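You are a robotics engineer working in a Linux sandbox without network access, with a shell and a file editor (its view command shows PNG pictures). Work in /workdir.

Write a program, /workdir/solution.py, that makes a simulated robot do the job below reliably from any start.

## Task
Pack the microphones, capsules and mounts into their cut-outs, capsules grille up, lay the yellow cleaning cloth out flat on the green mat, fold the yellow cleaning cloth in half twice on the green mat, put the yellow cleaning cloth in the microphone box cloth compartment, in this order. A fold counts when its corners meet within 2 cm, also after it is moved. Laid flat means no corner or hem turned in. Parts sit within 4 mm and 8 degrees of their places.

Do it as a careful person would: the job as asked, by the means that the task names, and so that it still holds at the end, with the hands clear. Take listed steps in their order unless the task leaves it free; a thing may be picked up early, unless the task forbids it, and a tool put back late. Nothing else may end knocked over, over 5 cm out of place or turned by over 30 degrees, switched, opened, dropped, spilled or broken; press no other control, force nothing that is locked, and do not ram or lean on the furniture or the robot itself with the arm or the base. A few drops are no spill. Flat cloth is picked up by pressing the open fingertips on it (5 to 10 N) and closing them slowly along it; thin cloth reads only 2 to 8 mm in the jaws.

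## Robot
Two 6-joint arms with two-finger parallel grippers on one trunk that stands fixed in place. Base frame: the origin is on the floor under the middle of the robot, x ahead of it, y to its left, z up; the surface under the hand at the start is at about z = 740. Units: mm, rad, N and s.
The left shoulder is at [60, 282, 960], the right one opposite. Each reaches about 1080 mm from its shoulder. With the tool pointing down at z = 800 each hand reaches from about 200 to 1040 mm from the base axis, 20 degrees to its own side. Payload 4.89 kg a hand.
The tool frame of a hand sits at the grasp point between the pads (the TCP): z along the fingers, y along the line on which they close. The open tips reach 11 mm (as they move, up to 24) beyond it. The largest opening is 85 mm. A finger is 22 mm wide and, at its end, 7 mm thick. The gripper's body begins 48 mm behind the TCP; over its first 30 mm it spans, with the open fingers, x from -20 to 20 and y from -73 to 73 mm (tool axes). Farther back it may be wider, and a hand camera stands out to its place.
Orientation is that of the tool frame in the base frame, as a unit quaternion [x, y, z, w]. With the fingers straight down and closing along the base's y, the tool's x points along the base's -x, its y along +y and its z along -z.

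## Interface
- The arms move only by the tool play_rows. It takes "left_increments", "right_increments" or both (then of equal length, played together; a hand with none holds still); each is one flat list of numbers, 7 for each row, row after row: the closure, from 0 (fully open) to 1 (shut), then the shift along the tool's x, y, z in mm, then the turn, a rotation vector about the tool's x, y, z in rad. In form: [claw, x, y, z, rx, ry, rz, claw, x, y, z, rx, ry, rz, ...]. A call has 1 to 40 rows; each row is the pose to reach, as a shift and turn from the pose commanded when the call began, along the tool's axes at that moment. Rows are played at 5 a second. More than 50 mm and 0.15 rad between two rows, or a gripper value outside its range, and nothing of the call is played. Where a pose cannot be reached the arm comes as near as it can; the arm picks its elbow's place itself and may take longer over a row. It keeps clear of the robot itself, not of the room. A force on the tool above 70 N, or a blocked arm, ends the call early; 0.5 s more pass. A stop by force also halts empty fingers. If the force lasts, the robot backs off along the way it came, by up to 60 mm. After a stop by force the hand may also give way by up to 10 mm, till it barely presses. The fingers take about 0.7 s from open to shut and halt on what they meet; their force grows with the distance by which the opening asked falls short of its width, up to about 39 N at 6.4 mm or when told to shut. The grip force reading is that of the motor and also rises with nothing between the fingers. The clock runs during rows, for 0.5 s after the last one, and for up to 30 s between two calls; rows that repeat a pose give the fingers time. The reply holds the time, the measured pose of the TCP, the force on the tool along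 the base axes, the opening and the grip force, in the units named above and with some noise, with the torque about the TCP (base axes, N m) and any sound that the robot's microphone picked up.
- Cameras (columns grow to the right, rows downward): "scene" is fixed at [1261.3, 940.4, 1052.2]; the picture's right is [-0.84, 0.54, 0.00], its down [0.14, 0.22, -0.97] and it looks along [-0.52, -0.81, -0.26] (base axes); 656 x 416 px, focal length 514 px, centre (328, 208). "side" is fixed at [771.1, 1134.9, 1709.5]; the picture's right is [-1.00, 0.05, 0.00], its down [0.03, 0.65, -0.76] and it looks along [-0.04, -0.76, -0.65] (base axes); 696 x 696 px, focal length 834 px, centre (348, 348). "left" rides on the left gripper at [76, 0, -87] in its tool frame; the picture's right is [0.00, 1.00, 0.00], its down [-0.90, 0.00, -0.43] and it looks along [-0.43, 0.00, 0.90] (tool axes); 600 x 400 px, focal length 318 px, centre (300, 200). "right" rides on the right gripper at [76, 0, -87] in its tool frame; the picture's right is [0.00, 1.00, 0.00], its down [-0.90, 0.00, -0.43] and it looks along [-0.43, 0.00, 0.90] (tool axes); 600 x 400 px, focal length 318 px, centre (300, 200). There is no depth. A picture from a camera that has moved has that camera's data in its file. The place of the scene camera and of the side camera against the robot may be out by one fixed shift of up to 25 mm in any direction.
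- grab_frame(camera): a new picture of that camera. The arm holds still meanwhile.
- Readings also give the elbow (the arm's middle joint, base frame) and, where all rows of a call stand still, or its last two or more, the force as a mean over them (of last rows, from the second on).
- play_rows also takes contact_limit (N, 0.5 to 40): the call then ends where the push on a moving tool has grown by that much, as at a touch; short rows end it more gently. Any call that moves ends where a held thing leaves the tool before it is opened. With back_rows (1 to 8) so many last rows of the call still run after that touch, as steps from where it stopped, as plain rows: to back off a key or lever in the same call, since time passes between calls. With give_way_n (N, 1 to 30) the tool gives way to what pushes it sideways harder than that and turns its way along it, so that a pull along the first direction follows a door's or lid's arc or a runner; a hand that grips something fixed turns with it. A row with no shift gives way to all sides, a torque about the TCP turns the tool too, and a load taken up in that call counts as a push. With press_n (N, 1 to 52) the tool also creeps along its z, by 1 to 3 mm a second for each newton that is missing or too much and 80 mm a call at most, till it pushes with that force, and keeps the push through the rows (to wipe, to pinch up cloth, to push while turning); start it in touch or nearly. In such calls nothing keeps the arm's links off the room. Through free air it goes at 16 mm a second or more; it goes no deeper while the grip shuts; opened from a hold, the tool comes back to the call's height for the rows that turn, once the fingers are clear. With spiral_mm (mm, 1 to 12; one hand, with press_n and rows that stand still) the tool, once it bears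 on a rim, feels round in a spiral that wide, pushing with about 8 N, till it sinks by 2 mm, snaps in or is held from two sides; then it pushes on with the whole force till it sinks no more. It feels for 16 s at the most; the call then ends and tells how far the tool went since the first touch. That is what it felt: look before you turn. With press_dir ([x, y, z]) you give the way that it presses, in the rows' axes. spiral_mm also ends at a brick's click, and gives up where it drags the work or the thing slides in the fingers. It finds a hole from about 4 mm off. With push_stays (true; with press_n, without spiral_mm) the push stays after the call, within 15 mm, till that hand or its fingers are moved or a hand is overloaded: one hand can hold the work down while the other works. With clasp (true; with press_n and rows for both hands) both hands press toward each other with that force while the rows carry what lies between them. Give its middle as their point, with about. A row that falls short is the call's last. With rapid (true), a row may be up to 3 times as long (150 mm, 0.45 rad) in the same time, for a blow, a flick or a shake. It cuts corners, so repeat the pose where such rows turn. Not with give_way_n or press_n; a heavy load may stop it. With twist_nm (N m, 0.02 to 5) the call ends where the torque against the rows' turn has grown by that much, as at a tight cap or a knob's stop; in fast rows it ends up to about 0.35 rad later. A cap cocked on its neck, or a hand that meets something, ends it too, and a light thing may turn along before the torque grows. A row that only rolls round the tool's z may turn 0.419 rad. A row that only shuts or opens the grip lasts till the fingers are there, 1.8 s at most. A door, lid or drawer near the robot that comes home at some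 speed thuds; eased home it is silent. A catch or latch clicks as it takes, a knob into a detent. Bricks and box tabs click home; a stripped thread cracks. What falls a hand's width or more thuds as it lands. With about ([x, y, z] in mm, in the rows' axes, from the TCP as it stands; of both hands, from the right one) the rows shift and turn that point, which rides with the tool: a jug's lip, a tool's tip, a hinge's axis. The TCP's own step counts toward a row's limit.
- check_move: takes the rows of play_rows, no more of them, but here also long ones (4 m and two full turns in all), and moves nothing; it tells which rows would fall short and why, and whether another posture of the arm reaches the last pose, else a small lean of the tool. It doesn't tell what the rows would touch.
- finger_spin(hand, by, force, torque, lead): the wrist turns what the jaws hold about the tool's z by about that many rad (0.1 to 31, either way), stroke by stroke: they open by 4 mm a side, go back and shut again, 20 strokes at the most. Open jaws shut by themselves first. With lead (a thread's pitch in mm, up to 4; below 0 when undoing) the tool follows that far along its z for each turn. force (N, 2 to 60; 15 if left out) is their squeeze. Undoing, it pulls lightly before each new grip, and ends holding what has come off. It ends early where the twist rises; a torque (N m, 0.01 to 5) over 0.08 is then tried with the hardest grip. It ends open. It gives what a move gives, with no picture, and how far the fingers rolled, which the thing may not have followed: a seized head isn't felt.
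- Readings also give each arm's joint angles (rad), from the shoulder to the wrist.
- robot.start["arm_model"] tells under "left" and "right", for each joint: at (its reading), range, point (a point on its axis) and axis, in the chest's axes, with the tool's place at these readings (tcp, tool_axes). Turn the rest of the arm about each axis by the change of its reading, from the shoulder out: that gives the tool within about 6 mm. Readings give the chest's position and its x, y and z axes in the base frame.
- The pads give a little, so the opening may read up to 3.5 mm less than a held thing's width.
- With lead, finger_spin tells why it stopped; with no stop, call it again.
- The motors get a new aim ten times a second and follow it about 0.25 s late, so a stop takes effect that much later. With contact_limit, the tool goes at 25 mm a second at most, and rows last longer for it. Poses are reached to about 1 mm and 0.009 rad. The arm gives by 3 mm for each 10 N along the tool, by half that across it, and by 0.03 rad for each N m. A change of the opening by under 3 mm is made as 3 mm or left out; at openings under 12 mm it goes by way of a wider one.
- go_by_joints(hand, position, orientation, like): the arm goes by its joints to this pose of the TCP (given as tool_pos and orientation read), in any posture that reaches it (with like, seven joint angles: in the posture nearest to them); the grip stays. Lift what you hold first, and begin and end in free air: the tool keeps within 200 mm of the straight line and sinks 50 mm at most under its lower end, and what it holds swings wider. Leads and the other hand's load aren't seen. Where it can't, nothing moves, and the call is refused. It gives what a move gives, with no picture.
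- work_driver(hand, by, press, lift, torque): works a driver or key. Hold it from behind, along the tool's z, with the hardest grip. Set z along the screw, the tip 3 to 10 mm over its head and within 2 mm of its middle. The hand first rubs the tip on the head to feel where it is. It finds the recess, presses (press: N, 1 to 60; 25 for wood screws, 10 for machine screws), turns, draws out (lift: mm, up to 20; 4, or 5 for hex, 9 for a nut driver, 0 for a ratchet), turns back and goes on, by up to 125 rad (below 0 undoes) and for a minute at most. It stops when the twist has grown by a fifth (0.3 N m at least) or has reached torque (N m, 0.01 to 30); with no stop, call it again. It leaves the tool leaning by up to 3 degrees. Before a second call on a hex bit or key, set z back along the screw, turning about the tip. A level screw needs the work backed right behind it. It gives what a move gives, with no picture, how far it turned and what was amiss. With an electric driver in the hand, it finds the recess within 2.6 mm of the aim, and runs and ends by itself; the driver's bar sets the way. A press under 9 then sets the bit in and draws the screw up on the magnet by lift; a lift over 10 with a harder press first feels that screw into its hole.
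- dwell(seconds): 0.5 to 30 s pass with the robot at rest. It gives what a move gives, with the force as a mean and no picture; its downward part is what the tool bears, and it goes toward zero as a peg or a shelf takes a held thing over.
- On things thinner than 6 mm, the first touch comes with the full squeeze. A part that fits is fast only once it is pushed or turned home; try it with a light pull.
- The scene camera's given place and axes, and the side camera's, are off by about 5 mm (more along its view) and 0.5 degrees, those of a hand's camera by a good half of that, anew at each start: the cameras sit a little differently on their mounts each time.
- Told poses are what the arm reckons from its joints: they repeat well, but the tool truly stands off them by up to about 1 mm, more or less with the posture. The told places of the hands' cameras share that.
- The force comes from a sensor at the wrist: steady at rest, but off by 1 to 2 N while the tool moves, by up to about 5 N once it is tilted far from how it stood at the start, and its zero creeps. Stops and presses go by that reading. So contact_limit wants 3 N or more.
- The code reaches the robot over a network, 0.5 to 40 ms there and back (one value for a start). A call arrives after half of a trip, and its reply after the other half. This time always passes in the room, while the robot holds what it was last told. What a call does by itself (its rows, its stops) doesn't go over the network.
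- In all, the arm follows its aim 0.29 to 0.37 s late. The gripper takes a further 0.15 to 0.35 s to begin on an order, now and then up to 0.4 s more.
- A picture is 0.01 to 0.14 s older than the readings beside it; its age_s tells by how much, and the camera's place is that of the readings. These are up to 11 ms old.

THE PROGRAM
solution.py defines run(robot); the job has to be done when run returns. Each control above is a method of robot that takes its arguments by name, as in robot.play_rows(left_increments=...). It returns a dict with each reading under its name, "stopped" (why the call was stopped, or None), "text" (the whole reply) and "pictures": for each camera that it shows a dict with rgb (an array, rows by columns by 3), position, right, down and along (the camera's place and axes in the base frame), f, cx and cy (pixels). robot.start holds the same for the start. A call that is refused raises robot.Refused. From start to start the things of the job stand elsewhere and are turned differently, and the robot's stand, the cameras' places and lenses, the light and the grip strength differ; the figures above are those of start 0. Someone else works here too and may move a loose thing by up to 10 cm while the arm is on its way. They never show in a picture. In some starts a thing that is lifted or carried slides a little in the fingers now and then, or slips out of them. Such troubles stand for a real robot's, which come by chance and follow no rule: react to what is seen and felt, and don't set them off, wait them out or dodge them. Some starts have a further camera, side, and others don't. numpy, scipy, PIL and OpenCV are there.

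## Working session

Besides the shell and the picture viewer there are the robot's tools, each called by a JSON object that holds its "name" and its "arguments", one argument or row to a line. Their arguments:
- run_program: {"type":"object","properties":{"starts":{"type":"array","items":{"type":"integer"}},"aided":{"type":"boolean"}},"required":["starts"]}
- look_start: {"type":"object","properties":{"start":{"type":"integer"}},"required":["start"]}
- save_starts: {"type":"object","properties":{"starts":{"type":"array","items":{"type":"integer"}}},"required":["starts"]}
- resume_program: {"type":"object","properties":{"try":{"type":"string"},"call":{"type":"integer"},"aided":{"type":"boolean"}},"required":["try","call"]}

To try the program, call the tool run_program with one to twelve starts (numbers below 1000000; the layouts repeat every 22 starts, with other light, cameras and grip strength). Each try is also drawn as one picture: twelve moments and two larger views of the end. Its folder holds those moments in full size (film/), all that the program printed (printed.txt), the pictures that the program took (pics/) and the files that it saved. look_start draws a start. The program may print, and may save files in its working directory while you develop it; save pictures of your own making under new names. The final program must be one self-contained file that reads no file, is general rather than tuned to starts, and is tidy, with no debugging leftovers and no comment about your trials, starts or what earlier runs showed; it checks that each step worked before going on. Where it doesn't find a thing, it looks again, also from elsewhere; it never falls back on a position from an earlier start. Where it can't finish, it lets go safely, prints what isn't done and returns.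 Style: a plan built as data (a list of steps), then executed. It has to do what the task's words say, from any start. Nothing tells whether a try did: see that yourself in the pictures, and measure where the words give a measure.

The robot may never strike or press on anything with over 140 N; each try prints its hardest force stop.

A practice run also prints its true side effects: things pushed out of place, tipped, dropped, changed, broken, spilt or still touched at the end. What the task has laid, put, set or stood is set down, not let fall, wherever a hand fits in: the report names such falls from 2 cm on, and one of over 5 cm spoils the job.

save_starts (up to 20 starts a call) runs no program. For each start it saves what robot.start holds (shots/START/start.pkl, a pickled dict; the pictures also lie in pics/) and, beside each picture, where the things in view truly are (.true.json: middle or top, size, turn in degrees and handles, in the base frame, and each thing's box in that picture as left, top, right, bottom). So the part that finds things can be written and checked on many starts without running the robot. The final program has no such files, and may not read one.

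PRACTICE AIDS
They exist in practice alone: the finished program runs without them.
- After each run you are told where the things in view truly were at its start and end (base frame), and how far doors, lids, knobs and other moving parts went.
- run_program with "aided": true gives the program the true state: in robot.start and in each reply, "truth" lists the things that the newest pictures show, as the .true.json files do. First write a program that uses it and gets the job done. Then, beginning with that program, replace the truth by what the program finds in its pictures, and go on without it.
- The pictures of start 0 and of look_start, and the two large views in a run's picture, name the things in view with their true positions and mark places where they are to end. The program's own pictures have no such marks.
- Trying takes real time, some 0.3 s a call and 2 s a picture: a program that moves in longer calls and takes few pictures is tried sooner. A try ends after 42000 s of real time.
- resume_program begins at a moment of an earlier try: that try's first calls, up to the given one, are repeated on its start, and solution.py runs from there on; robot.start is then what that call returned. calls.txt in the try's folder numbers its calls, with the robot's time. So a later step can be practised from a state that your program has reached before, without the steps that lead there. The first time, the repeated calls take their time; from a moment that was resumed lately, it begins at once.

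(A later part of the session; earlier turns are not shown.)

{"name": "run_program", "arguments": {
  "starts": [4400,4401,4402,4404,4406,4407,4410,4412,4414,4416,4417,4419],
  "aided": true
}}

```text
start 4400: the program ran to its end; ended at 325 s after 139 calls; force stops 0; side effects: mic cloth is still touched; picture: runs/050_start4400/film.png
truly, at the start (base frame, mm): microphone box middle [550.0, 82.0, 754.0], turned -49.0 degrees; pencil microphone middle [579.0, 140.0, 758.0], turned 45.0 degrees; microphone capsule middle [644.0, 61.0, 762.0], turned 131.0 degrees; swivel mount middle [520.0, 129.0, 764.0], turned 37.0 degrees; pencil microphone middle [625.0, 171.0, 758.0], turned 37.0 degrees; microphone capsule middle [689.0, 99.0, 762.0], turned 131.0 degrees; swivel mount middle [575.0, 65.0, 764.0], turned 44.0 degrees; yellow cleaning cloth middle [1033.0, 566.0, 756.0], its own corners [[1016.0, 436.0, 741.0], [1052.0, 540.0, 742.0], [1080.0, 675.0, 742.0], [948.0, 553.0, 742.0]], 31% lying open; green mat top [845.0, 279.0, 740.0], turned -135.0 degrees; microphone box cloth compartment top [598.0, 123.0, 748.0], turned -49.0 degrees; blue jack lead middle [543.0, -260.0, 743.0]; red jack lead middle [592.0, -211.0, 743.0]; blue jack plug middle [637.0, -329.0, 747.0], turned -135.0 degrees; blue jack plug middle [612.0, -354.0, 747.0], turned -135.0 degrees; red jack plug middle [661.0, -305.0, 747.0], turned -135.0 degrees; red jack plug middle [687.0, -279.0, 747.0], turned -135.0 degrees
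truly, at the end (base frame, mm): microphone box middle [505.0, 18.0, 754.0], turned -50.0 degrees; pencil microphone middle [535.0, 81.0, 759.0], turned -135.0 degrees; microphone capsule middle [598.0, -2.0, 762.0], turned 132.0 degrees; swivel mount middle [474.0, 63.0, 764.0], turned 36.0 degrees; pencil microphone middle [581.0, 111.0, 759.0], turned -142.0 degrees; microphone capsule middle [642.0, 37.0, 762.0], turned 132.0 degrees; swivel mount middle [529.0, 1.0, 764.0], turned 44.0 degrees; yellow cleaning cloth middle [695.0, 271.0, 841.0], its own corners [[724.0, 332.0, 909.0], [722.0, 327.0, 908.0], [728.0, 335.0, 907.0], [728.0, 335.0, 908.0]], 10% lying open; green mat top [845.0, 279.0, 740.0], turned -135.0 degrees; microphone box cloth compartment top [553.0, 59.0, 748.0], turned -50.0 degrees
out of time

start 4401: the program ran to its end; ended at 496 s after 199 calls; force stops 0; side effects: mic cloth is still touched; picture: runs/050_start4401/film.png
truly, at the start (base frame, mm): microphone box middle [725.0, 58.0, 754.0], turned -124.0 degrees; pencil microphone middle [788.0, 46.0, 758.0], turned -30.0 degrees; microphone capsule middle [730.0, -39.0, 762.0], turned 56.0 degrees; swivel mount middle [762.0, 100.0, 764.0], turned -38.0 degrees; pencil microphone middle [830.0, 9.0, 758.0], turned -37.0 degrees; microphone capsule middle [778.0, -71.0, 762.0], turned 56.0 degrees; swivel mount middle [715.0, 29.0, 764.0], turned -31.0 degrees; yellow cleaning cloth middle [1033.0, 603.0, 757.0], its own corners [[1017.0, 489.0, 741.0], [1040.0, 585.0, 740.0], [1072.0, 719.0, 743.0], [953.0, 560.0, 742.0]], 29% lying open; green mat top [845.0, 350.0, 740.0], turned -135.0 degrees; microphone box cloth compartment top [777.0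, 23.0, 748.0], turned -124.0 degrees; blue jack plug middle [612.0, -284.0, 747.0], turned -135.0 degrees; blue jack plug middle [637.0, -258.0, 747.0], turned -135.0 degrees; blue jack lead middle [543.0, -189.0, 743.0]; red jack plug middle [661.0, -234.0, 747.0], turned -135.0 degrees; red jack lead middle [592.0, -140.0, 743.0]; red jack plug middle [687.0, -209.0, 747.0], turned -135.0 degrees
truly, at the end (base frame, mm): microphone box middle [630.0, 51.0, 754.0], turned -133.0 degrees; pencil microphone middle [707.0, 31.0, 759.0], turned 145.0 degrees; microphone capsule middle [629.0, -45.0, 762.0], turned 50.0 degrees; swivel mount middle [669.0, 82.0, 764.0], turned -49.0 degrees; pencil microphone middle [748.0, -7.0, 759.0], turned 139.0 degrees; microphone capsule middle [675.0, -81.0, 762.0], turned 51.0 degrees; swivel mount middle [624.0, 26.0, 764.0], turned -36.0 degrees; yellow cleaning cloth middle [693.0, 345.0, 839.0], its own corners [[719.0, 404.0, 915.0], [730.0, 402.0, 896.0], [724.0, 406.0, 909.0], [724.0, 407.0, 912.0]], 9% lying open; green mat top [845.0, 350.0, 740.0], turned -135.0 degrees; microphone box cloth compartment top [676.0, 8.0, 748.0], turned -133.0 degrees
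out of time

start 4402: the program ran to its end; ended at 625 s after 236 calls; force stops 0; side effects: mic cloth is still touched; picture: runs/050_start4402/film.png
truly, at the start (base frame, mm): microphone box middle [745.0, 128.0, 754.0], turned -112.0 degrees; pencil microphone middle [810.0, 129.0, 758.0], turned -18.0 degrees; microphone capsule middle [769.0, 34.0, 762.0], turned 68.0 degrees; swivel mount middle [773.0, 176.0, 764.0], turned -26.0 degrees; pencil microphone middle [858.0, 101.0, 758.0], turned -25.0 degrees; microphone capsule middle [823.0, 12.0, 762.0], turned 68.0 degrees; swivel mount middle [741.0, 97.0, 764.0], turned -19.0 degrees; yellow cleaning cloth middle [1011.0, 601.0, 756.0], its own corners [[995.0, 486.0, 741.0], [1006.0, 575.0, 741.0], [1025.0, 709.0, 745.0], [957.0, 554.0, 741.0]], 27% lying open; green mat top [845.0, 350.0, 740.0], turned -135.0 degrees; microphone box cloth compartment top [803.0, 104.0, 748.0], turned -112.0 degrees; blue jack plug middle [637.0, -258.0, 747.0], turned -135.0 degrees; blue jack plug middle [612.0, -284.0, 747.0], turned -135.0 degrees; blue jack lead middle [543.0, -189.0, 743.0]; red jack plug middle [661.0, -234.0, 747.0], turned -135.0 degrees; red jack lead middle [592.0, -140.0, 743.0]; red jack plug middle [687.0, -209.0, 747.0], turned -135.0 degrees
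truly, at the end (base frame, mm): microphone box middle [606.0, 73.0, 754.0], turned -132.0 degrees; pencil microphone middle [694.0, 67.0, 759.0], turned 151.0 degrees; microphone capsule middle [606.0, -24.0, 762.0], turned 54.0 degrees; swivel mount middle [642.0, 107.0, 764.0], turned -47.0 degrees; pencil microphone middle [732.0, 36.0, 759.0], turned 144.0 degrees; microphone capsule middle [657.0, -56.0, 762.0], turned 51.0 degrees; swivel mount middle [599.0, 49.0, 764.0], turned -36.0 degrees; yellow cleaning cloth middle [695.0, 345.0, 842.0], its own corners [[721.0, 404.0, 916.0], [724.0, 404.0, 911.0], [724.0, 406.0, 912.0], [722.0, 403.0, 910.0]], 9% lying open; green mat top [845.0, 350.0, 740.0], turned -135.0 degrees; microphone box cloth compartment top [653.0, 30.0, 748.0], turned -132.0 degrees
out of time

start 4404: the program ran to its end; ended at 339 s after 146 calls; force stops 0; side effects: mic cloth is still touched; picture: runs/050_start4404/film.png
truly, at the start (base frame, mm): microphone box middle [677.0, 77.0, 754.0], turned -143.0 degrees; pencil microphone middle [733.0, 44.0, 758.0], turned -49.0 degrees; microphone capsule middle [649.0, -16.0, 762.0], turned 37.0 degrees; swivel mount middle [725.0, 104.0, 764.0], turned -57.0 degrees; pencil microphone middle [760.0, -4.0, 758.0], turned -56.0 degrees; microphone capsule middle [684.0, -62.0, 762.0], turned 37.0 degrees; swivel mount middle [657.0, 53.0, 764.0], turned -50.0 degrees; yellow cleaning cloth middle [1053.0, 503.0, 759.0], its own corners [[1036.0, 389.0, 741.0], [1058.0, 484.0, 741.0], [1103.0, 602.0, 743.0], [964.0, 476.0, 742.0]], 29% lying open; green mat top [845.0, 279.0, 740.0], turned -135.0 degrees; microphone box cloth compartment top [714.0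, 27.0, 748.0], turned -143.0 degrees; blue jack lead middle [543.0, -260.0, 743.0]; red jack lead middle [592.0, -211.0, 743.0]; blue jack plug middle [612.0, -354.0, 747.0], turned -135.0 degrees; blue jack plug middle [637.0, -329.0, 747.0], turned -135.0 degrees; red jack plug middle [661.0, -305.0, 747.0], turned -135.0 degrees; red jack plug middle [687.0, -279.0, 747.0], turned -135.0 degrees
truly, at the end (base frame, mm): microphone box middle [598.0, 20.0, 754.0], turned -133.0 degrees; pencil microphone middle [664.0, 10.0, 759.0], turned -34.0 degrees; microphone capsule middle [589.0, -78.0, 762.0], turned 49.0 degrees; swivel mount middle [635.0, 52.0, 764.0], turned -46.0 degrees; pencil microphone middle [705.0, -27.0, 759.0], turned -40.0 degrees; microphone capsule middle [639.0, -113.0, 762.0], turned 52.0 degrees; swivel mount middle [585.0, -6.0, 764.0], turned -39.0 degrees; yellow cleaning cloth middle [690.0, 271.0, 843.0], its own corners [[722.0, 336.0, 916.0], [717.0, 331.0, 917.0], [722.0, 332.0, 909.0], [720.0, 330.0, 910.0]], 9% lying open; green mat top [845.0, 279.0, 740.0], turned -135.0 degrees; microphone box cloth compartment top [644.0, -23.0, 748.0], turned -133.0 degrees
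out of time

start 4406: the program ran to its end; ended at 456 s after 188 calls; force stops 0; side effects: mic cloth is still touched; picture: runs/050_start4406/film.png
truly, at the start (base frame, mm): microphone box middle [678.0, 146.0, 754.0], turned 35.0 degrees; pencil microphone middle [623.0, 181.0, 758.0], turned 129.0 degrees; microphone capsule middle [708.0, 239.0, 762.0], turned -145.0 degrees; swivel mount middle [629.0, 121.0, 764.0], turned 121.0 degrees; pencil microphone middle [597.0, 230.0, 758.0], turned 122.0 degrees; microphone capsule middle [675.0, 286.0, 762.0], turned -145.0 degrees; swivel mount middle [698.0, 170.0, 764.0], turned 128.0 degrees; yellow cleaning cloth middle [1039.0, 563.0, 760.0], its own corners [[1040.0, 452.0, 741.0], [1042.0, 546.0, 740.0], [1043.0, 694.0, 743.0], [998.0, 482.0, 766.0]], 27% lying open; green mat top [845.0, 279.0, 740.0], turned -135.0 degrees; microphone box cloth compartment top [642.0, 198.0, 748.0], turned 35.0 degrees; blue jack lead middle [543.0, -260.0, 743.0]; red jack lead middle [592.0, -211.0, 743.0]; blue jack plug middle [637.0, -329.0, 747.0], turned -135.0 degrees; red jack plug middle [661.0, -305.0, 747.0], turned -135.0 degrees; blue jack plug middle [612.0, -354.0, 747.0], turned -135.0 degrees; red jack plug middle [687.0, -279.0, 747.0], turned -135.0 degrees
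truly, at the end (base frame, mm): microphone box middle [577.0, 24.0, 754.0], turned 50.0 degrees; pencil microphone middle [539.0, 75.0, 759.0], turned 134.0 degrees; microphone capsule middle [589.0, 125.0, 762.0], turned -128.0 degrees; swivel mount middle [538.0, -6.0, 764.0], turned 137.0 degrees; pencil microphone middle [504.0, 122.0, 759.0], turned -52.0 degrees; microphone capsule middle [555.0, 171.0, 762.0], turned -127.0 degrees; swivel mount middle [588.0, 50.0, 764.0], turned 143.0 degrees; yellow cleaning cloth middle [693.0, 274.0, 842.0], its own corners [[726.0, 335.0, 909.0], [724.0, 336.0, 909.0], [728.0, 339.0, 909.0], [724.0, 335.0, 910.0]], 8% lying open; green mat top [845.0, 279.0, 740.0], turned -135.0 degrees; microphone box cloth compartment top [528.0, 65.0, 748.0], turned 50.0 degrees
out of time

start 4407: the program ran to its end; ended at 607 s after 234 calls; force stops 0; side effects: mic cloth is still touched; picture: runs/050_start4407/film.png
truly, at the start (base frame, mm): microphone box middle [682.0, 124.0, 754.0], turned 166.0 degrees; pencil microphone middle [692.0, 59.0, 758.0], turned -100.0 degrees; microphone capsule middle [593.0, 86.0, 762.0], turned -14.0 degrees; swivel mount middle [734.0, 103.0, 764.0], turned -108.0 degrees; pencil microphone middle [672.0, 8.0, 758.0], turned -107.0 degrees; microphone capsule middle [579.0, 30.0, 762.0], turned -14.0 degrees; swivel mount middle [651.0, 123.0, 764.0], turned -101.0 degrees; yellow cleaning cloth middle [990.0, 506.0, 758.0], its own corners [[968.0, 396.0, 741.0], [997.0, 490.0, 741.0], [990.0, 632.0, 741.0], [924.0, 453.0, 743.0]], 28% lying open; green mat top [845.0, 279.0, 740.0], turned -135.0 degrees; microphone box cloth compartment top [667.0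, 62.0, 748.0], turned 166.0 degrees; red jack plug middle [661.0, -305.0, 747.0], turned -135.0 degrees; blue jack plug middle [637.0, -329.0, 747.0], turned -135.0 degrees; red jack plug middle [687.0, -279.0, 747.0], turned -135.0 degrees; blue jack plug middle [612.0, -354.0, 747.0], turned -135.0 degrees; red jack lead middle [592.0, -211.0, 743.0]; blue jack lead middle [543.0, -260.0, 743.0]
truly, at the end (base frame, mm): microphone box middle [514.0, 18.0, 754.0], turned 131.0 degrees; pencil microphone middle [483.0, -42.0, 759.0], turned 45.0 degrees; microphone capsule middle [418.0, 39.0, 762.0], turned -49.0 degrees; swivel mount middle [544.0, -29.0, 764.0], turned -143.0 degrees; pencil microphone middle [429.0, -78.0, 759.0], turned 38.0 degrees; microphone capsule middle [375.0, 1.0, 762.0], turned -49.0 degrees; swivel mount middle [488.0, 35.0, 764.0], turned -136.0 degrees; yellow cleaning cloth middle [692.0, 273.0, 842.0], its own corners [[732.0, 339.0, 906.0], [723.0, 333.0, 910.0], [725.0, 334.0, 912.0], [730.0, 331.0, 898.0]], 9% lying open; green mat top [845.0, 279.0, 740.0], turned -135.0 degrees; microphone box cloth compartment top [466.0, -24.0, 748.0], turned 131.0 degrees
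out of time

start 4410: the program ran to its end; ended at 567 s after 219 calls; force stops 0; side effects: mic cloth is still touched; picture: runs/050_start4410/film.png
truly, at the start (base frame, mm): microphone box middle [796.0, 66.0, 754.0], turned 7.0 degrees; pencil microphone middle [763.0, 122.0, 758.0], turned 101.0 degrees; microphone capsule middle [866.0, 133.0, 762.0], turned -173.0 degrees; swivel mount middle [740.0, 67.0, 764.0], turned 93.0 degrees; pencil microphone middle [763.0, 177.0, 758.0], turned 94.0 degrees; microphone capsule middle [858.0, 190.0, 762.0], turned -173.0 degrees; swivel mount middle [824.0, 77.0, 764.0], turned 100.0 degrees; yellow cleaning cloth middle [1066.0, 599.0, 758.0], its own corners [[1055.0, 483.0, 741.0], [1073.0, 584.0, 741.0], [1068.0, 744.0, 741.0], [998.0, 539.0, 741.0]], 28% lying open; green mat top [880.0, 314.0, 740.0], turned -135.0 degrees; microphone box cloth compartment top [788.0, 128.0, 748.0], turned 7.0 degrees; blue jack lead middle [578.0, -225.0, 743.0]; red jack lead middle [628.0, -175.0, 743.0]; blue jack plug middle [672.0, -294.0, 747.0], turned -135.0 degrees; red jack plug middle [696.0, -270.0, 747.0], turned -135.0 degrees; blue jack plug middle [647.0, -319.0, 747.0], turned -135.0 degrees; red jack plug middle [722.0, -244.0, 747.0], turned -135.0 degrees
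truly, at the end (base frame, mm): microphone box middle [705.0, -24.0, 754.0], turned 47.0 degrees; pencil microphone middle [660.0, 35.0, 759.0], turned -51.0 degrees; microphone capsule middle [743.0, 81.0, 762.0], turned -142.0 degrees; swivel mount middle [666.0, -38.0, 764.0], turned 122.0 degrees; pencil microphone middle [631.0, 90.0, 759.0], turned -57.0 degrees; microphone capsule middle [700.0, 124.0, 762.0], turned -135.0 degrees; swivel mount middle [734.0, 10.0, 764.0], turned 133.0 degrees; yellow cleaning cloth middle [721.0, 309.0, 840.0], its own corners [[756.0, 368.0, 906.0], [753.0, 364.0, 908.0], [760.0, 371.0, 907.0], [758.0, 368.0, 905.0]], 8% lying open; green mat top [880.0, 314.0, 740.0], turned -135.0 degrees; microphone box cloth compartment top [659.0, 19.0, 748.0], turned 47.0 degrees
fold the cloth in half: the cloth's sides and corners do not meet as they should
out of time

start 4412: the program ran to its end; ended at 546 s after 189 calls; force stops 0; side effects: none; picture: runs/050_start4412/film.png
truly, at the start (base frame, mm): microphone box middle [675.0, 139.0, 754.0], turned -80.0 degrees; pencil microphone middle [730.0, 174.0, 758.0], turned 14.0 degrees; microphone capsule middle [746.0, 72.0, 762.0], turned 100.0 degrees; swivel mount middle [674.0, 195.0, 764.0], turned 6.0 degrees; pencil microphone middle [786.0, 177.0, 758.0], turned 7.0 degrees; microphone capsule middle [803.0, 82.0, 762.0], turned 100.0 degrees; swivel mount middle [688.0, 111.0, 764.0], turned 13.0 degrees; yellow cleaning cloth middle [999.0, 614.0, 759.0], its own corners [[982.0, 501.0, 741.0], [989.0, 597.0, 741.0], [1018.0, 730.0, 741.0], [958.0, 565.0, 755.0]], 23% lying open; green mat top [845.0, 350.0, 740.0], turned -135.0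 degrees; microphone box cloth compartment top [737.0, 150.0, 748.0], turned -80.0 degrees; red jack plug middle [687.0, -209.0, 747.0], turned -135.0 degrees; red jack plug middle [661.0, -234.0, 747.0], turned -135.0 degrees; red jack lead middle [592.0, -140.0, 743.0]; blue jack plug middle [637.0, -258.0, 747.0], turned -135.0 degrees; blue jack plug middle [612.0, -284.0, 747.0], turned -135.0 degrees; blue jack lead middle [543.0, -189.0, 743.0]
truly, at the end (base frame, mm): microphone box middle [593.0, 79.0, 754.0], turned -130.0 degrees; pencil microphone middle [701.0, 63.0, 759.0], turned -29.0 degrees; microphone capsule middle [590.0, -23.0, 762.0], turned 51.0 degrees; swivel mount middle [632.0, 115.0, 764.0], turned -43.0 degrees; pencil microphone middle [742.0, 28.0, 759.0], turned 142.0 degrees; microphone capsule middle [645.0, -52.0, 762.0], turned 53.0 degrees; swivel mount middle [585.0, 53.0, 764.0], turned -36.0 degrees; yellow cleaning cloth middle [792.0, 325.0, 743.0], its own corners [[954.0, 293.0, 750.0], [817.0, 128.0, 743.0], [594.0, 306.0, 744.0], [787.0, 511.0, 756.0]], 85% lying open; green mat top [845.0, 350.0, 740.0], turned -135.0 degrees; microphone box cloth compartment top [641.0, 38.0, 748.0], turned -130.0 degrees; red jack lead middle [592.0, -140.0, 743.0]; red jack plug middle [687.0, -209.0, 747.0], turned -135.0 degrees; red jack plug middle [661.0, -234.0, 747.0], turned -135.0 degrees; red t-shirt middle [1288.0, 575.0, 784.0], its own corners (two of the hem, then the upper outer ends) [[1360.0, 515.0, 744.0], [1267.0, 570.0, 742.0], [1435.0, 609.0, 752.0], [1294.0, 485.0, 741.0]], the middle of its top edge [1232.0, 676.0, 744.0], 12% lying open; blue jack lead middle [543.0, -189.0, 743.0]; blue jack plug middle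 [637.0, -258.0, 747.0], turned -135.0 degrees
out of time

start 4414: the program ran to its end; ended at 466 s after 192 calls; force stops 0; side effects: mic cloth is still touched; picture: runs/050_start4414/film.png
truly, at the start (base frame, mm): microphone box middle [689.0, 93.0, 754.0], turned 164.0 degrees; pencil microphone middle [697.0, 29.0, 758.0], turned -102.0 degrees; microphone capsule middle [599.0, 58.0, 762.0], turned -16.0 degrees; swivel mount middle [740.0, 71.0, 764.0], turned -110.0 degrees; pencil microphone middle [676.0, -22.0, 758.0], turned -109.0 degrees; microphone capsule middle [583.0, 2.0, 762.0], turned -16.0 degrees; swivel mount middle [658.0, 94.0, 764.0], turned -103.0 degrees; yellow cleaning cloth middle [1041.0, 549.0, 761.0], its own corners [[1015.0, 438.0, 741.0], [1036.0, 535.0, 741.0], [1056.0, 679.0, 742.0], [1008.0, 466.0, 779.0]], 20% lying open; green mat top [845.0, 279.0, 740.0], turned -135.0 degrees; microphone box cloth compartment top [672.0, 33.0, 748.0], turned 164.0 degrees; red jack plug middle [661.0, -305.0, 747.0], turned -135.0 degrees; blue jack plug middle [637.0, -329.0, 747.0], turned -135.0 degrees; red jack plug middle [687.0, -279.0, 747.0], turned -135.0 degrees; blue jack plug middle [612.0, -354.0, 747.0], turned -135.0 degrees; red jack lead middle [592.0, -211.0, 743.0]; blue jack lead middle [543.0, -260.0, 743.0]
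truly, at the end (base frame, mm): microphone box middle [511.0, -1.0, 754.0], turned 119.0 degrees; pencil microphone middle [485.0, -53.0, 759.0], turned -144.0 degrees; microphone capsule middle [416.0, 42.0, 762.0], turned -63.0 degrees; swivel mount middle [528.0, -52.0, 764.0], turned -155.0 degrees; pencil microphone middle [423.0, -80.0, 759.0], turned -153.0 degrees; microphone capsule middle [365.0, 9.0, 762.0], turned -58.0 degrees; swivel mount middle [487.0, 19.0, 764.0], turned -148.0 degrees; yellow cleaning cloth middle [693.0, 271.0, 850.0], its own corners [[725.0, 335.0, 922.0], [725.0, 330.0, 917.0], [731.0, 333.0, 909.0], [726.0, 333.0, 915.0]], 10% lying open; green mat top [845.0, 279.0, 740.0], turned -135.0 degrees; microphone box cloth compartment top [456.0, -32.0, 748.0], turned 119.0 degrees
out of time

start 4416: the program ran to its end; ended at 408 s after 172 calls; force stops 0; side effects: mic cloth is still touched; picture: runs/050_start4416/film.png
truly, at the start (base frame, mm): microphone box middle [693.0, 41.0, 754.0], turned 42.0 degrees; pencil microphone middle [634.0, 68.0, 758.0], turned 136.0 degrees; microphone capsule middle [711.0, 136.0, 762.0], turned -138.0 degrees; swivel mount middle [647.0, 10.0, 764.0], turned 128.0 degrees; pencil microphone middle [602.0, 114.0, 758.0], turned 129.0 degrees; microphone capsule middle [672.0, 179.0, 762.0], turned -138.0 degrees; swivel mount middle [709.0, 67.0, 764.0], turned 135.0 degrees; yellow cleaning cloth middle [1038.0, 513.0, 758.0], its own corners [[1013.0, 401.0, 741.0], [1032.0, 494.0, 741.0], [1055.0, 653.0, 741.0], [994.0, 442.0, 759.0]], 26% lying open; green mat top [845.0, 279.0, 740.0], turned -135.0 degrees; microphone box cloth compartment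 top [650.0, 87.0, 748.0], turned 42.0 degrees; blue jack lead middle [543.0, -260.0, 743.0]; red jack lead middle [592.0, -211.0, 743.0]; blue jack plug middle [612.0, -354.0, 747.0], turned -135.0 degrees; blue jack plug middle [637.0, -329.0, 747.0], turned -135.0 degrees; red jack plug middle [661.0, -305.0, 747.0], turned -135.0 degrees; red jack plug middle [687.0, -279.0, 747.0], turned -135.0 degrees
truly, at the end (base frame, mm): microphone box middle [653.0, -42.0, 754.0], turned 47.0 degrees; pencil microphone middle [605.0, 2.0, 759.0], turned 134.0 degrees; microphone capsule middle [665.0, 56.0, 762.0], turned -135.0 degrees; swivel mount middle [610.0, -73.0, 764.0], turned 132.0 degrees; pencil microphone middle [572.0, 49.0, 759.0], turned -52.0 degrees; microphone capsule middle [626.0, 98.0, 762.0], turned -135.0 degrees; swivel mount middle [667.0, -16.0, 764.0], turned 139.0 degrees; yellow cleaning cloth middle [685.0, 270.0, 839.0], its own corners [[721.0, 331.0, 913.0], [657.0, 227.0, 809.0], [727.0, 333.0, 905.0], [726.0, 334.0, 909.0]], 8% lying open; green mat top [845.0, 279.0, 740.0], turned -135.0 degrees; microphone box cloth compartment top [607.0, 1.0, 748.0], turned 47.0 degrees
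out of time

start 4417: the program ran to its end; ended at 596 s after 234 calls; force stops 0; side effects: mic cloth is still touched; picture: runs/050_start4417/film.png
truly, at the start (base frame, mm): microphone box middle [646.0, 187.0, 754.0], turned -50.0 degrees; pencil microphone middle [675.0, 245.0, 758.0], turned 44.0 degrees; microphone capsule middle [740.0, 165.0, 762.0], turned 130.0 degrees; swivel mount middle [616.0, 234.0, 764.0], turned 36.0 degrees; pencil microphone middle [722.0, 275.0, 758.0], turned 37.0 degrees; microphone capsule middle [785.0, 203.0, 762.0], turned 130.0 degrees; swivel mount middle [671.0, 169.0, 764.0], turned 43.0 degrees; yellow cleaning cloth middle [1027.0, 601.0, 758.0], its own corners [[1016.0, 486.0, 741.0], [1027.0, 575.0, 741.0], [1042.0, 712.0, 745.0], [973.0, 564.0, 741.0]], 27% lying open; green mat top [845.0, 279.0, 740.0], turned -135.0 degrees; microphone box cloth compartment top [694.0, 228.0, 748.0], turned -50.0 degrees; blue jack lead middle [543.0, -260.0, 743.0]; red jack lead middle [592.0, -211.0, 743.0]; blue jack plug middle [637.0, -329.0, 747.0], turned -135.0 degrees; blue jack plug middle [612.0, -354.0, 747.0], turned -135.0 degrees; red jack plug middle [661.0, -305.0, 747.0], turned -135.0 degrees; red jack plug middle [687.0, -279.0, 747.0], turned -135.0 degrees
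truly, at the end (base frame, mm): microphone box middle [510.0, 14.0, 754.0], turned -50.0 degrees; pencil microphone middle [544.0, 80.0, 759.0], turned -135.0 degrees; microphone capsule middle [602.0, -4.0, 762.0], turned 134.0 degrees; swivel mount middle [481.0, 53.0, 764.0], turned 34.0 degrees; pencil microphone middle [590.0, 111.0, 759.0], turned -141.0 degrees; microphone capsule middle [644.0, 39.0, 762.0], turned 134.0 degrees; swivel mount middle [529.0, -1.0, 764.0], turned 45.0 degrees; yellow cleaning cloth middle [693.0, 275.0, 842.0], its own corners [[726.0, 338.0, 906.0], [725.0, 337.0, 907.0], [726.0, 337.0, 907.0], [721.0, 332.0, 908.0]], 9% lying open; green mat top [845.0, 279.0, 740.0], turned -135.0 degrees; microphone box cloth compartment top [558.0, 54.0, 748.0], turned -50.0 degrees
out of time

start 4419: the program ran to its end; ended at 319 s after 141 calls; force stops 0; side effects: mic cloth is still touched; picture: runs/050_start4419/film.png
truly, at the start (base frame, mm): microphone box middle [715.0, 102.0, 754.0], turned 112.0 degrees; pencil microphone middle [669.0, 57.0, 758.0], turned -154.0 degrees; microphone capsule middle [633.0, 153.0, 762.0], turned -68.0 degrees; swivel mount middle [728.0, 48.0, 764.0], turned -162.0 degrees; pencil microphone middle [615.0, 43.0, 758.0], turned -161.0 degrees; microphone capsule middle [579.0, 132.0, 762.0], turned -68.0 degrees; swivel mount middle [697.0, 127.0, 764.0], turned -155.0 degrees; yellow cleaning cloth middle [1006.0, 617.0, 759.0], its own corners [[992.0, 506.0, 741.0], [1009.0, 606.0, 740.0], [1013.0, 722.0, 742.0], [986.0, 538.0, 763.0]], 25% lying open; green mat top [845.0, 350.0, 740.0], turned -135.0 degrees; microphone box cloth compartment top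 [657.0, 79.0, 748.0], turned 112.0 degrees; blue jack plug middle [612.0, -284.0, 747.0], turned -135.0 degrees; blue jack plug middle [637.0, -258.0, 747.0], turned -135.0 degrees; red jack plug middle [661.0, -234.0, 747.0], turned -135.0 degrees; blue jack lead middle [543.0, -189.0, 743.0]; red jack plug middle [687.0, -209.0, 747.0], turned -135.0 degrees; red jack lead middle [592.0, -140.0, 743.0]
truly, at the end (base frame, mm): microphone box middle [528.0, 63.0, 754.0], turned 107.0 degrees; pencil microphone middle [499.0, 26.0, 759.0], turned -155.0 degrees; microphone capsule middle [443.0, 126.0, 762.0], turned -74.0 degrees; swivel mount middle [538.0, 10.0, 764.0], turned -163.0 degrees; pencil microphone middle [437.0, 13.0, 759.0], turned -164.0 degrees; microphone capsule middle [386.0, 105.0, 762.0], turned -72.0 degrees; swivel mount middle [510.0, 89.0, 764.0], turned -160.0 degrees; yellow cleaning cloth middle [692.0, 342.0, 842.0], its own corners [[722.0, 404.0, 912.0], [716.0, 397.0, 913.0], [723.0, 404.0, 910.0], [721.0, 402.0, 911.0]], 9% lying open; green mat top [845.0, 350.0, 740.0], turned -135.0 degrees; microphone box cloth compartment top [468.0, 45.0, 748.0], turned 107.0 degrees
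out of time
```

```bash
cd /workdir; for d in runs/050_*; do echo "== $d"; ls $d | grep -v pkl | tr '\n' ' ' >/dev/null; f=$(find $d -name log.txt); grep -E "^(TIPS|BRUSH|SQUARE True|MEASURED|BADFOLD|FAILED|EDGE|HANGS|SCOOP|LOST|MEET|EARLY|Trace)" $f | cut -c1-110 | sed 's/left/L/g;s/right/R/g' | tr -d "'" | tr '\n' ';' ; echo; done
```

```text
== runs/050_start4400
TIPS 0 [14, 17, 16, 18] [2, 3, 1, 5];TIPS 0 [16, 19, 19, 20] [2, 3, 3, 7];SQUARE True 0;MEASURED [-2.8  1.9  1.3 -4.8] [1.2, 0.4, 5.6, 1.6];EDGE [(L, 2.0, 43.2), (R, 1.5, 42.7)];MEASURED [ 0.5 -0.1 -4.2  0.6] [2.8, 1.1, 2.6, 0.3];MEASURED [ 0.5  0.3 -0.1 -2.8] [2.1, 2.4, 1.0, 2.0];EDGE [(R, 3.6, 37.1)];EDGE [(L, 2.8, 42.6)];HANGS [0.1, 0.11, 0.14];SCOOP 0 True False;EDGE [(L, 2.8, 42.7)];HANGS [0.1, 0.11, 0.15];SCOOP 1 True False;
== runs/050_start4401
EARLY time: 149.9 | L_tool_pos: [992.8, 346.8, 764.9] | L_orientation: [0.445, 0.895, 0.006, 0.021] | le;TIPS 0 [21, 23, 21, 20] [7, 8, 4, 8];TIPS 0 [18, 23, 19, 20] [6, 5, 1, 4];SQUARE True 0;MEASURED [-0.6 -3.5 -0.3  0.6] [1.4, 10.1, 6.1, 3.4];EDGE [(L, 2.5, 13.6), (R, 2.5, 20.1)];MEASURED [ 1.3  3.7 -2.2  0.6] [2.8, 3.7, 3.1, 2.6];MEASURED [-2.5 -1.6  6.  -0.9] [2.3, 0.7, 4.8, 4.4];EDGE [(R, 4.4, 16.7)];EDGE [(L, 2.9, 17.6)];HANGS [0.1, 0.12, 0.12];SCOOP 0 True False;EDGE [(L, 3.2, 18.6)];HANGS [0.1, 0.12, 0.13];SCOOP 1 True False;
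== runs/050_start4402
EARLY time: 231.2 | L_tool_pos: [1008.2, 355.2, 764.9] | L_orientation: [0.382, 0.923, 0.013, 0.051] | l;TIPS 0 [22, 26, 42, 19] [10, 5, 15, 5];BRUSH [141.0, 115.0] (0.3, 17);TIPS 1 [22, 27, 24, 20] [9, 2, 8, 4];TIPS 0 [23, 18, 32, 17] [11, 0, 11, 4];BRUSH [135.0, 99.0] (0.0, 14);TIPS 1 [21, 17, 23, 18] [11, -1, 4, 3];MEASURED [ 1.5 -0.9  2.4  0.2] [0.4, 0.2, -1.1, 4.9];EDGE [(L, 2.1, 24.8), (R, 2.1, 38.0)];MEASURED [-0.7 -0.2  0.9  1.9] [2.2, 1.2, -0.1, 1.3];MEASURED [ 2.8  0.1  0.2 -2. ] [0.9, 3.9, 1.3, 2.6];EDGE [(R, 3.6, 37.9)];EDGE [(L, 3.1, 26.2)];HANGS [0.1, 0.12, 0.12];SCOOP 0 True False;EDGE [(L, 3.1, 28.9)];HANGS [0.1, 0.12, 0.12];SCOOP 1 True False;
== runs/050_start4404
TIPS 0 [20, 17, 19, 19] [4, 6, 0, 2];SQUARE True 0;MEASURED [ 4.1 -0.   1.5  0.1] [3.4, 0.6, 5.5, -0.9];EDGE [(L, 2.3, 15.5), (R, 2.0, 21.1)];MEASURED [ 1.6  4.4 -1.  -0.9] [2.5, 2.7, 1.4, 1.7];MEASURED [-2.4 -0.9  5.6 -3.1] [0.8, 1.3, 2.5, 1.6];EDGE [(R, 5.9, 11.8)];EDGE [(L, 3.2, 18.4)];HANGS [0.08, 0.1, 0.11];SCOOP 0 True False;EDGE [(L, 3.2, 13.9)];HANGS [0.08, 0.1, 0.1];SCOOP 1 True False;
== runs/050_start4406
TIPS 0 [17, 17, 22, 17] [5, 0, 4, 3];TIPS 0 [17, 20, 18, 22] [4, 0, 0, 6];SQUARE True 0;MEASURED [ 2.1  0.9  3.  -1. ] [1.2, 2.0, 2.5, 3.7];EDGE [(L, 2.1, 19.6), (R, 2.1, 20.4)];MEASURED [-1.1 -0.  -0.9  2.4] [1.9, 1.9, 2.6, 3.1];MEASURED [ 0.9  1.5 -1.  -1.1] [2.0, 3.0, 1.6, 2.0];EDGE [(R, 3.6, 18.9)];EDGE [(L, 3.1, 16.6)];HANGS [0.1, 0.12, 0.13];SCOOP 0 True False;EDGE [(L, 3.1, 13.4)];HANGS [0.1, 0.12, 0.14];SCOOP 1 True False;
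== runs/050_start4407
TIPS 0 [25, 21, 24, 23] [13, 5, 1, 8];TIPS 0 [23, 20, 24, 21] [12, 4, 2, 7];EARLY time: 313.7 | L_tool_pos: [1006.8, 289.4, 766.0] | L_orientation: [0.413, 0.909, 0.008, 0.063] | l;TIPS 0 [20, 21, 20, 23] [4, 0, 2, 9];MEASURED [-4.4 -7.5  3.5 -1.7] [6.5, -0.1, 2.7, 6.4];EDGE [(L, 2.0, 26.3), (R, 2.8, 15.9)];MEASURED [-2.3  2.4  2.1  0.6] [2.9, 3.0, 2.4, 2.7];MEASURED [-1.8  0.4  3.7 -0.4] [3.1, 3.1, 4.7, 1.9];EDGE [(R, 3.2, 26.3)];EDGE [(L, 3.6, 20.5)];HANGS [0.11, 0.13, 0.15];SCOOP 0 True False;EDGE [(L, 3.6, 22.3)];HANGS [0.11, 0.13, 0.16];SCOOP 1 True False;
== runs/050_start4410
EARLY time: 167.7 | L_tool_pos: [1032.2, 326.1, 768.7] | L_orientation: [0.488, 0.862, -0.029, 0.134] | ;TIPS 0 [19, 21, 24, 22] [8, 2, 0, 9];TIPS 0 [23, 21, 20, 20] [9, 3, 2, 4];SQUARE True 0;MEASURED [1.  0.1 9.5 0.3] [3.4, 2.9, 2.0, 9.0];BADFOLD;FAILED fold the cloth in half the cloths sides and corners do not meet as they should;EARLY time: 366.9 | L_tool_pos: [1042.0, 323.6, 768.4] | L_orientation: [0.381, 0.913, -0.018, 0.145] | ;TIPS 0 [20, 17, 17, 19] [5, 1, 1, -3];SQUARE True 0;MEASURED [-0.7 -6.3  4.8  1.5] [1.8, -1.5, 3.5, 1.0];EDGE [(L, 2.1, 31.7), (R, 2.1, 13.7)];MEASURED [-1.9 -2.9 -0.3  1.6] [2.7, 1.0, 2.6, 2.2];MEASURED [ 1.  -0.2 -2.9 -0.5] [3.2, 2.3, 1.3, 2.5];EDGE [(R, 3.9, 26.5)];EDGE [(L, 3.3, 26.5)];HANGS [0.11, 0.13, 0.14];SCOOP 0 True False;EDGE [(L, 3.3, 32.0)];HANGS [0.11, 0.12, 0.14];SCOOP 1 True False;
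== runs/050_start4412
EARLY time: 336.5 | L_tool_pos: [1000.3, 359.0, 764.9] | L_orientation: [0.834, -0.551, 0.03, -0.018] | ;LOST stopped in row 16 (L hand): the held thing L the tool; the commanded pose is now the measured one [;EARLY time: 408.4 | L_tool_pos: [732.2, 610.6, 1081.2] | L_orientation: [0.849, -0.506, 0.13, 0.077] | l;LOST the L hand fell short [1.9, 2.4];
== runs/050_start4414
TIPS 0 [18, 18, 42, 20] [1, 2, 17, 4];BRUSH [84.0, 101.0] (0.0, 0);TIPS 1 [19, 19, 45, 21] [0, 2, 18, 1];BRUSH [119.0, 131.0] (0.3, 12);TIPS 0 [20, 20, 21, 23] [4, 1, 1, 8];SQUARE True 0;MEASURED [-0.4  2.2  4.3 -6.8] [11.8, -0.2, 5.1, -1.2];EDGE [(L, 1.9, 20.2), (R, 1.9, 37.0)];MEASURED [ 3.9 10.5 -2.5  1.4] [0.7, 11.4, 1.8, 3.4];BADFOLD;MEASURED [ 0.2  6.5 12.4 -3.6] [2.2, 1.2, 11.3, 1.9];BADFOLD;EDGE [(R, 3.4, 37.1)];EDGE [(L, 3.0, 36.7)];HANGS [0.1, 0.11, 0.12];SCOOP 0 True False;EDGE [(L, 3.0, 28.2)];HANGS [0.1, 0.11, 0.12];SCOOP 1 True False;
== runs/050_start4416
TIPS 0 [23, 18, 24, 24] [5, 0, 7, 8];SQUARE True 0;MEASURED [ 4.4  0.2  0.4 -0.9] [3.8, 0.6, 3.6, 5.0];EDGE [(L, 1.7, 34.5), (R, 2.1, 23.0)];MEASURED [ 3.8  4.5 -0.7 -2.4] [2.1, 4.1, 6.3, -0.4];MEASURED [-2.4  1.8  5.2 -2.9] [-0.4, 2.8, 2.0, 6.8];EDGE [(R, 4.0, 26.9)];EDGE [(L, 2.7, 16.9)];HANGS [0.11, 0.12, 0.13];SCOOP 0 True False;EDGE [(L, 2.3, 25.1)];HANGS [0.11, 0.12, 0.13];SCOOP 1 True False;
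== runs/050_start4417
EARLY time: 151.3 | L_tool_pos: [995.0, 284.7, 765.0] | L_orientation: [0.461, 0.887, 0.014, 0.038] | le;TIPS 0 [27, 22, 32, 20] [10, 4, 7, 5];BRUSH [131.0, 93.0] (0.0, 12);TIPS 1 [26, 22, 21, 20] [10, 3, 1, 2];TIPS 0 [27, 22, 23, 20] [10, 5, 4, 4];TIPS 0 [19, 26, 26, 27] [3, 11, 8, 10];MEASURED [ 3.3 -1.9  2.5  3.8] [1.2, 8.7, 4.1, 7.5];EDGE [(L, 2.0, 15.1), (R, 2.0, 22.7)];MEASURED [-0.7 -2.5  0.1  2.3] [1.3, 4.6, 2.6, 3.6];MEASURED [ 1.8 -1.  -2.5 -1.9] [3.2, 1.8, 3.3, 1.9];EDGE [(R, 4.3, 22.6)];EDGE [(L, 3.1, 19.5)];HANGS [0.11, 0.12, 0.14];SCOOP 0 True False;EDGE [(L, 3.1, 16.3)];HANGS [0.11, 0.12, 0.13];SCOOP 1 True False;
== runs/050_start4419
EARLY time: 146.4 | L_tool_pos: [981.7, 334.1, 763.3] | L_orientation: [0.433, 0.901, 0.001, 0.001] | le;TIPS 0 [16, 20, 24, 23] [1, 6, 4, 8];SQUARE True 0;MEASURED [ 2.   2.   2.8 -1.1] [1.5, -0.0, 5.8, 4.5];EDGE [(L, 2.3, 20.7), (R, 2.0, 20.2)];MEASURED [-0.   1.3 -0.2  0.8] [2.5, 1.0, 3.9, 2.0];MEASURED [-0.5  0.5  2.  -1.2] [1.7, 3.0, 1.6, 4.3];EDGE [(R, 4.0, 33.4)];EDGE [(L, 2.6, 33.3)];HANGS [0.09, 0.11, 0.13];SCOOP 0 True False;EDGE [(L, 2.6, 32.6)];HANGS [0.09, 0.1, 0.12];SCOOP 1 True False;
```

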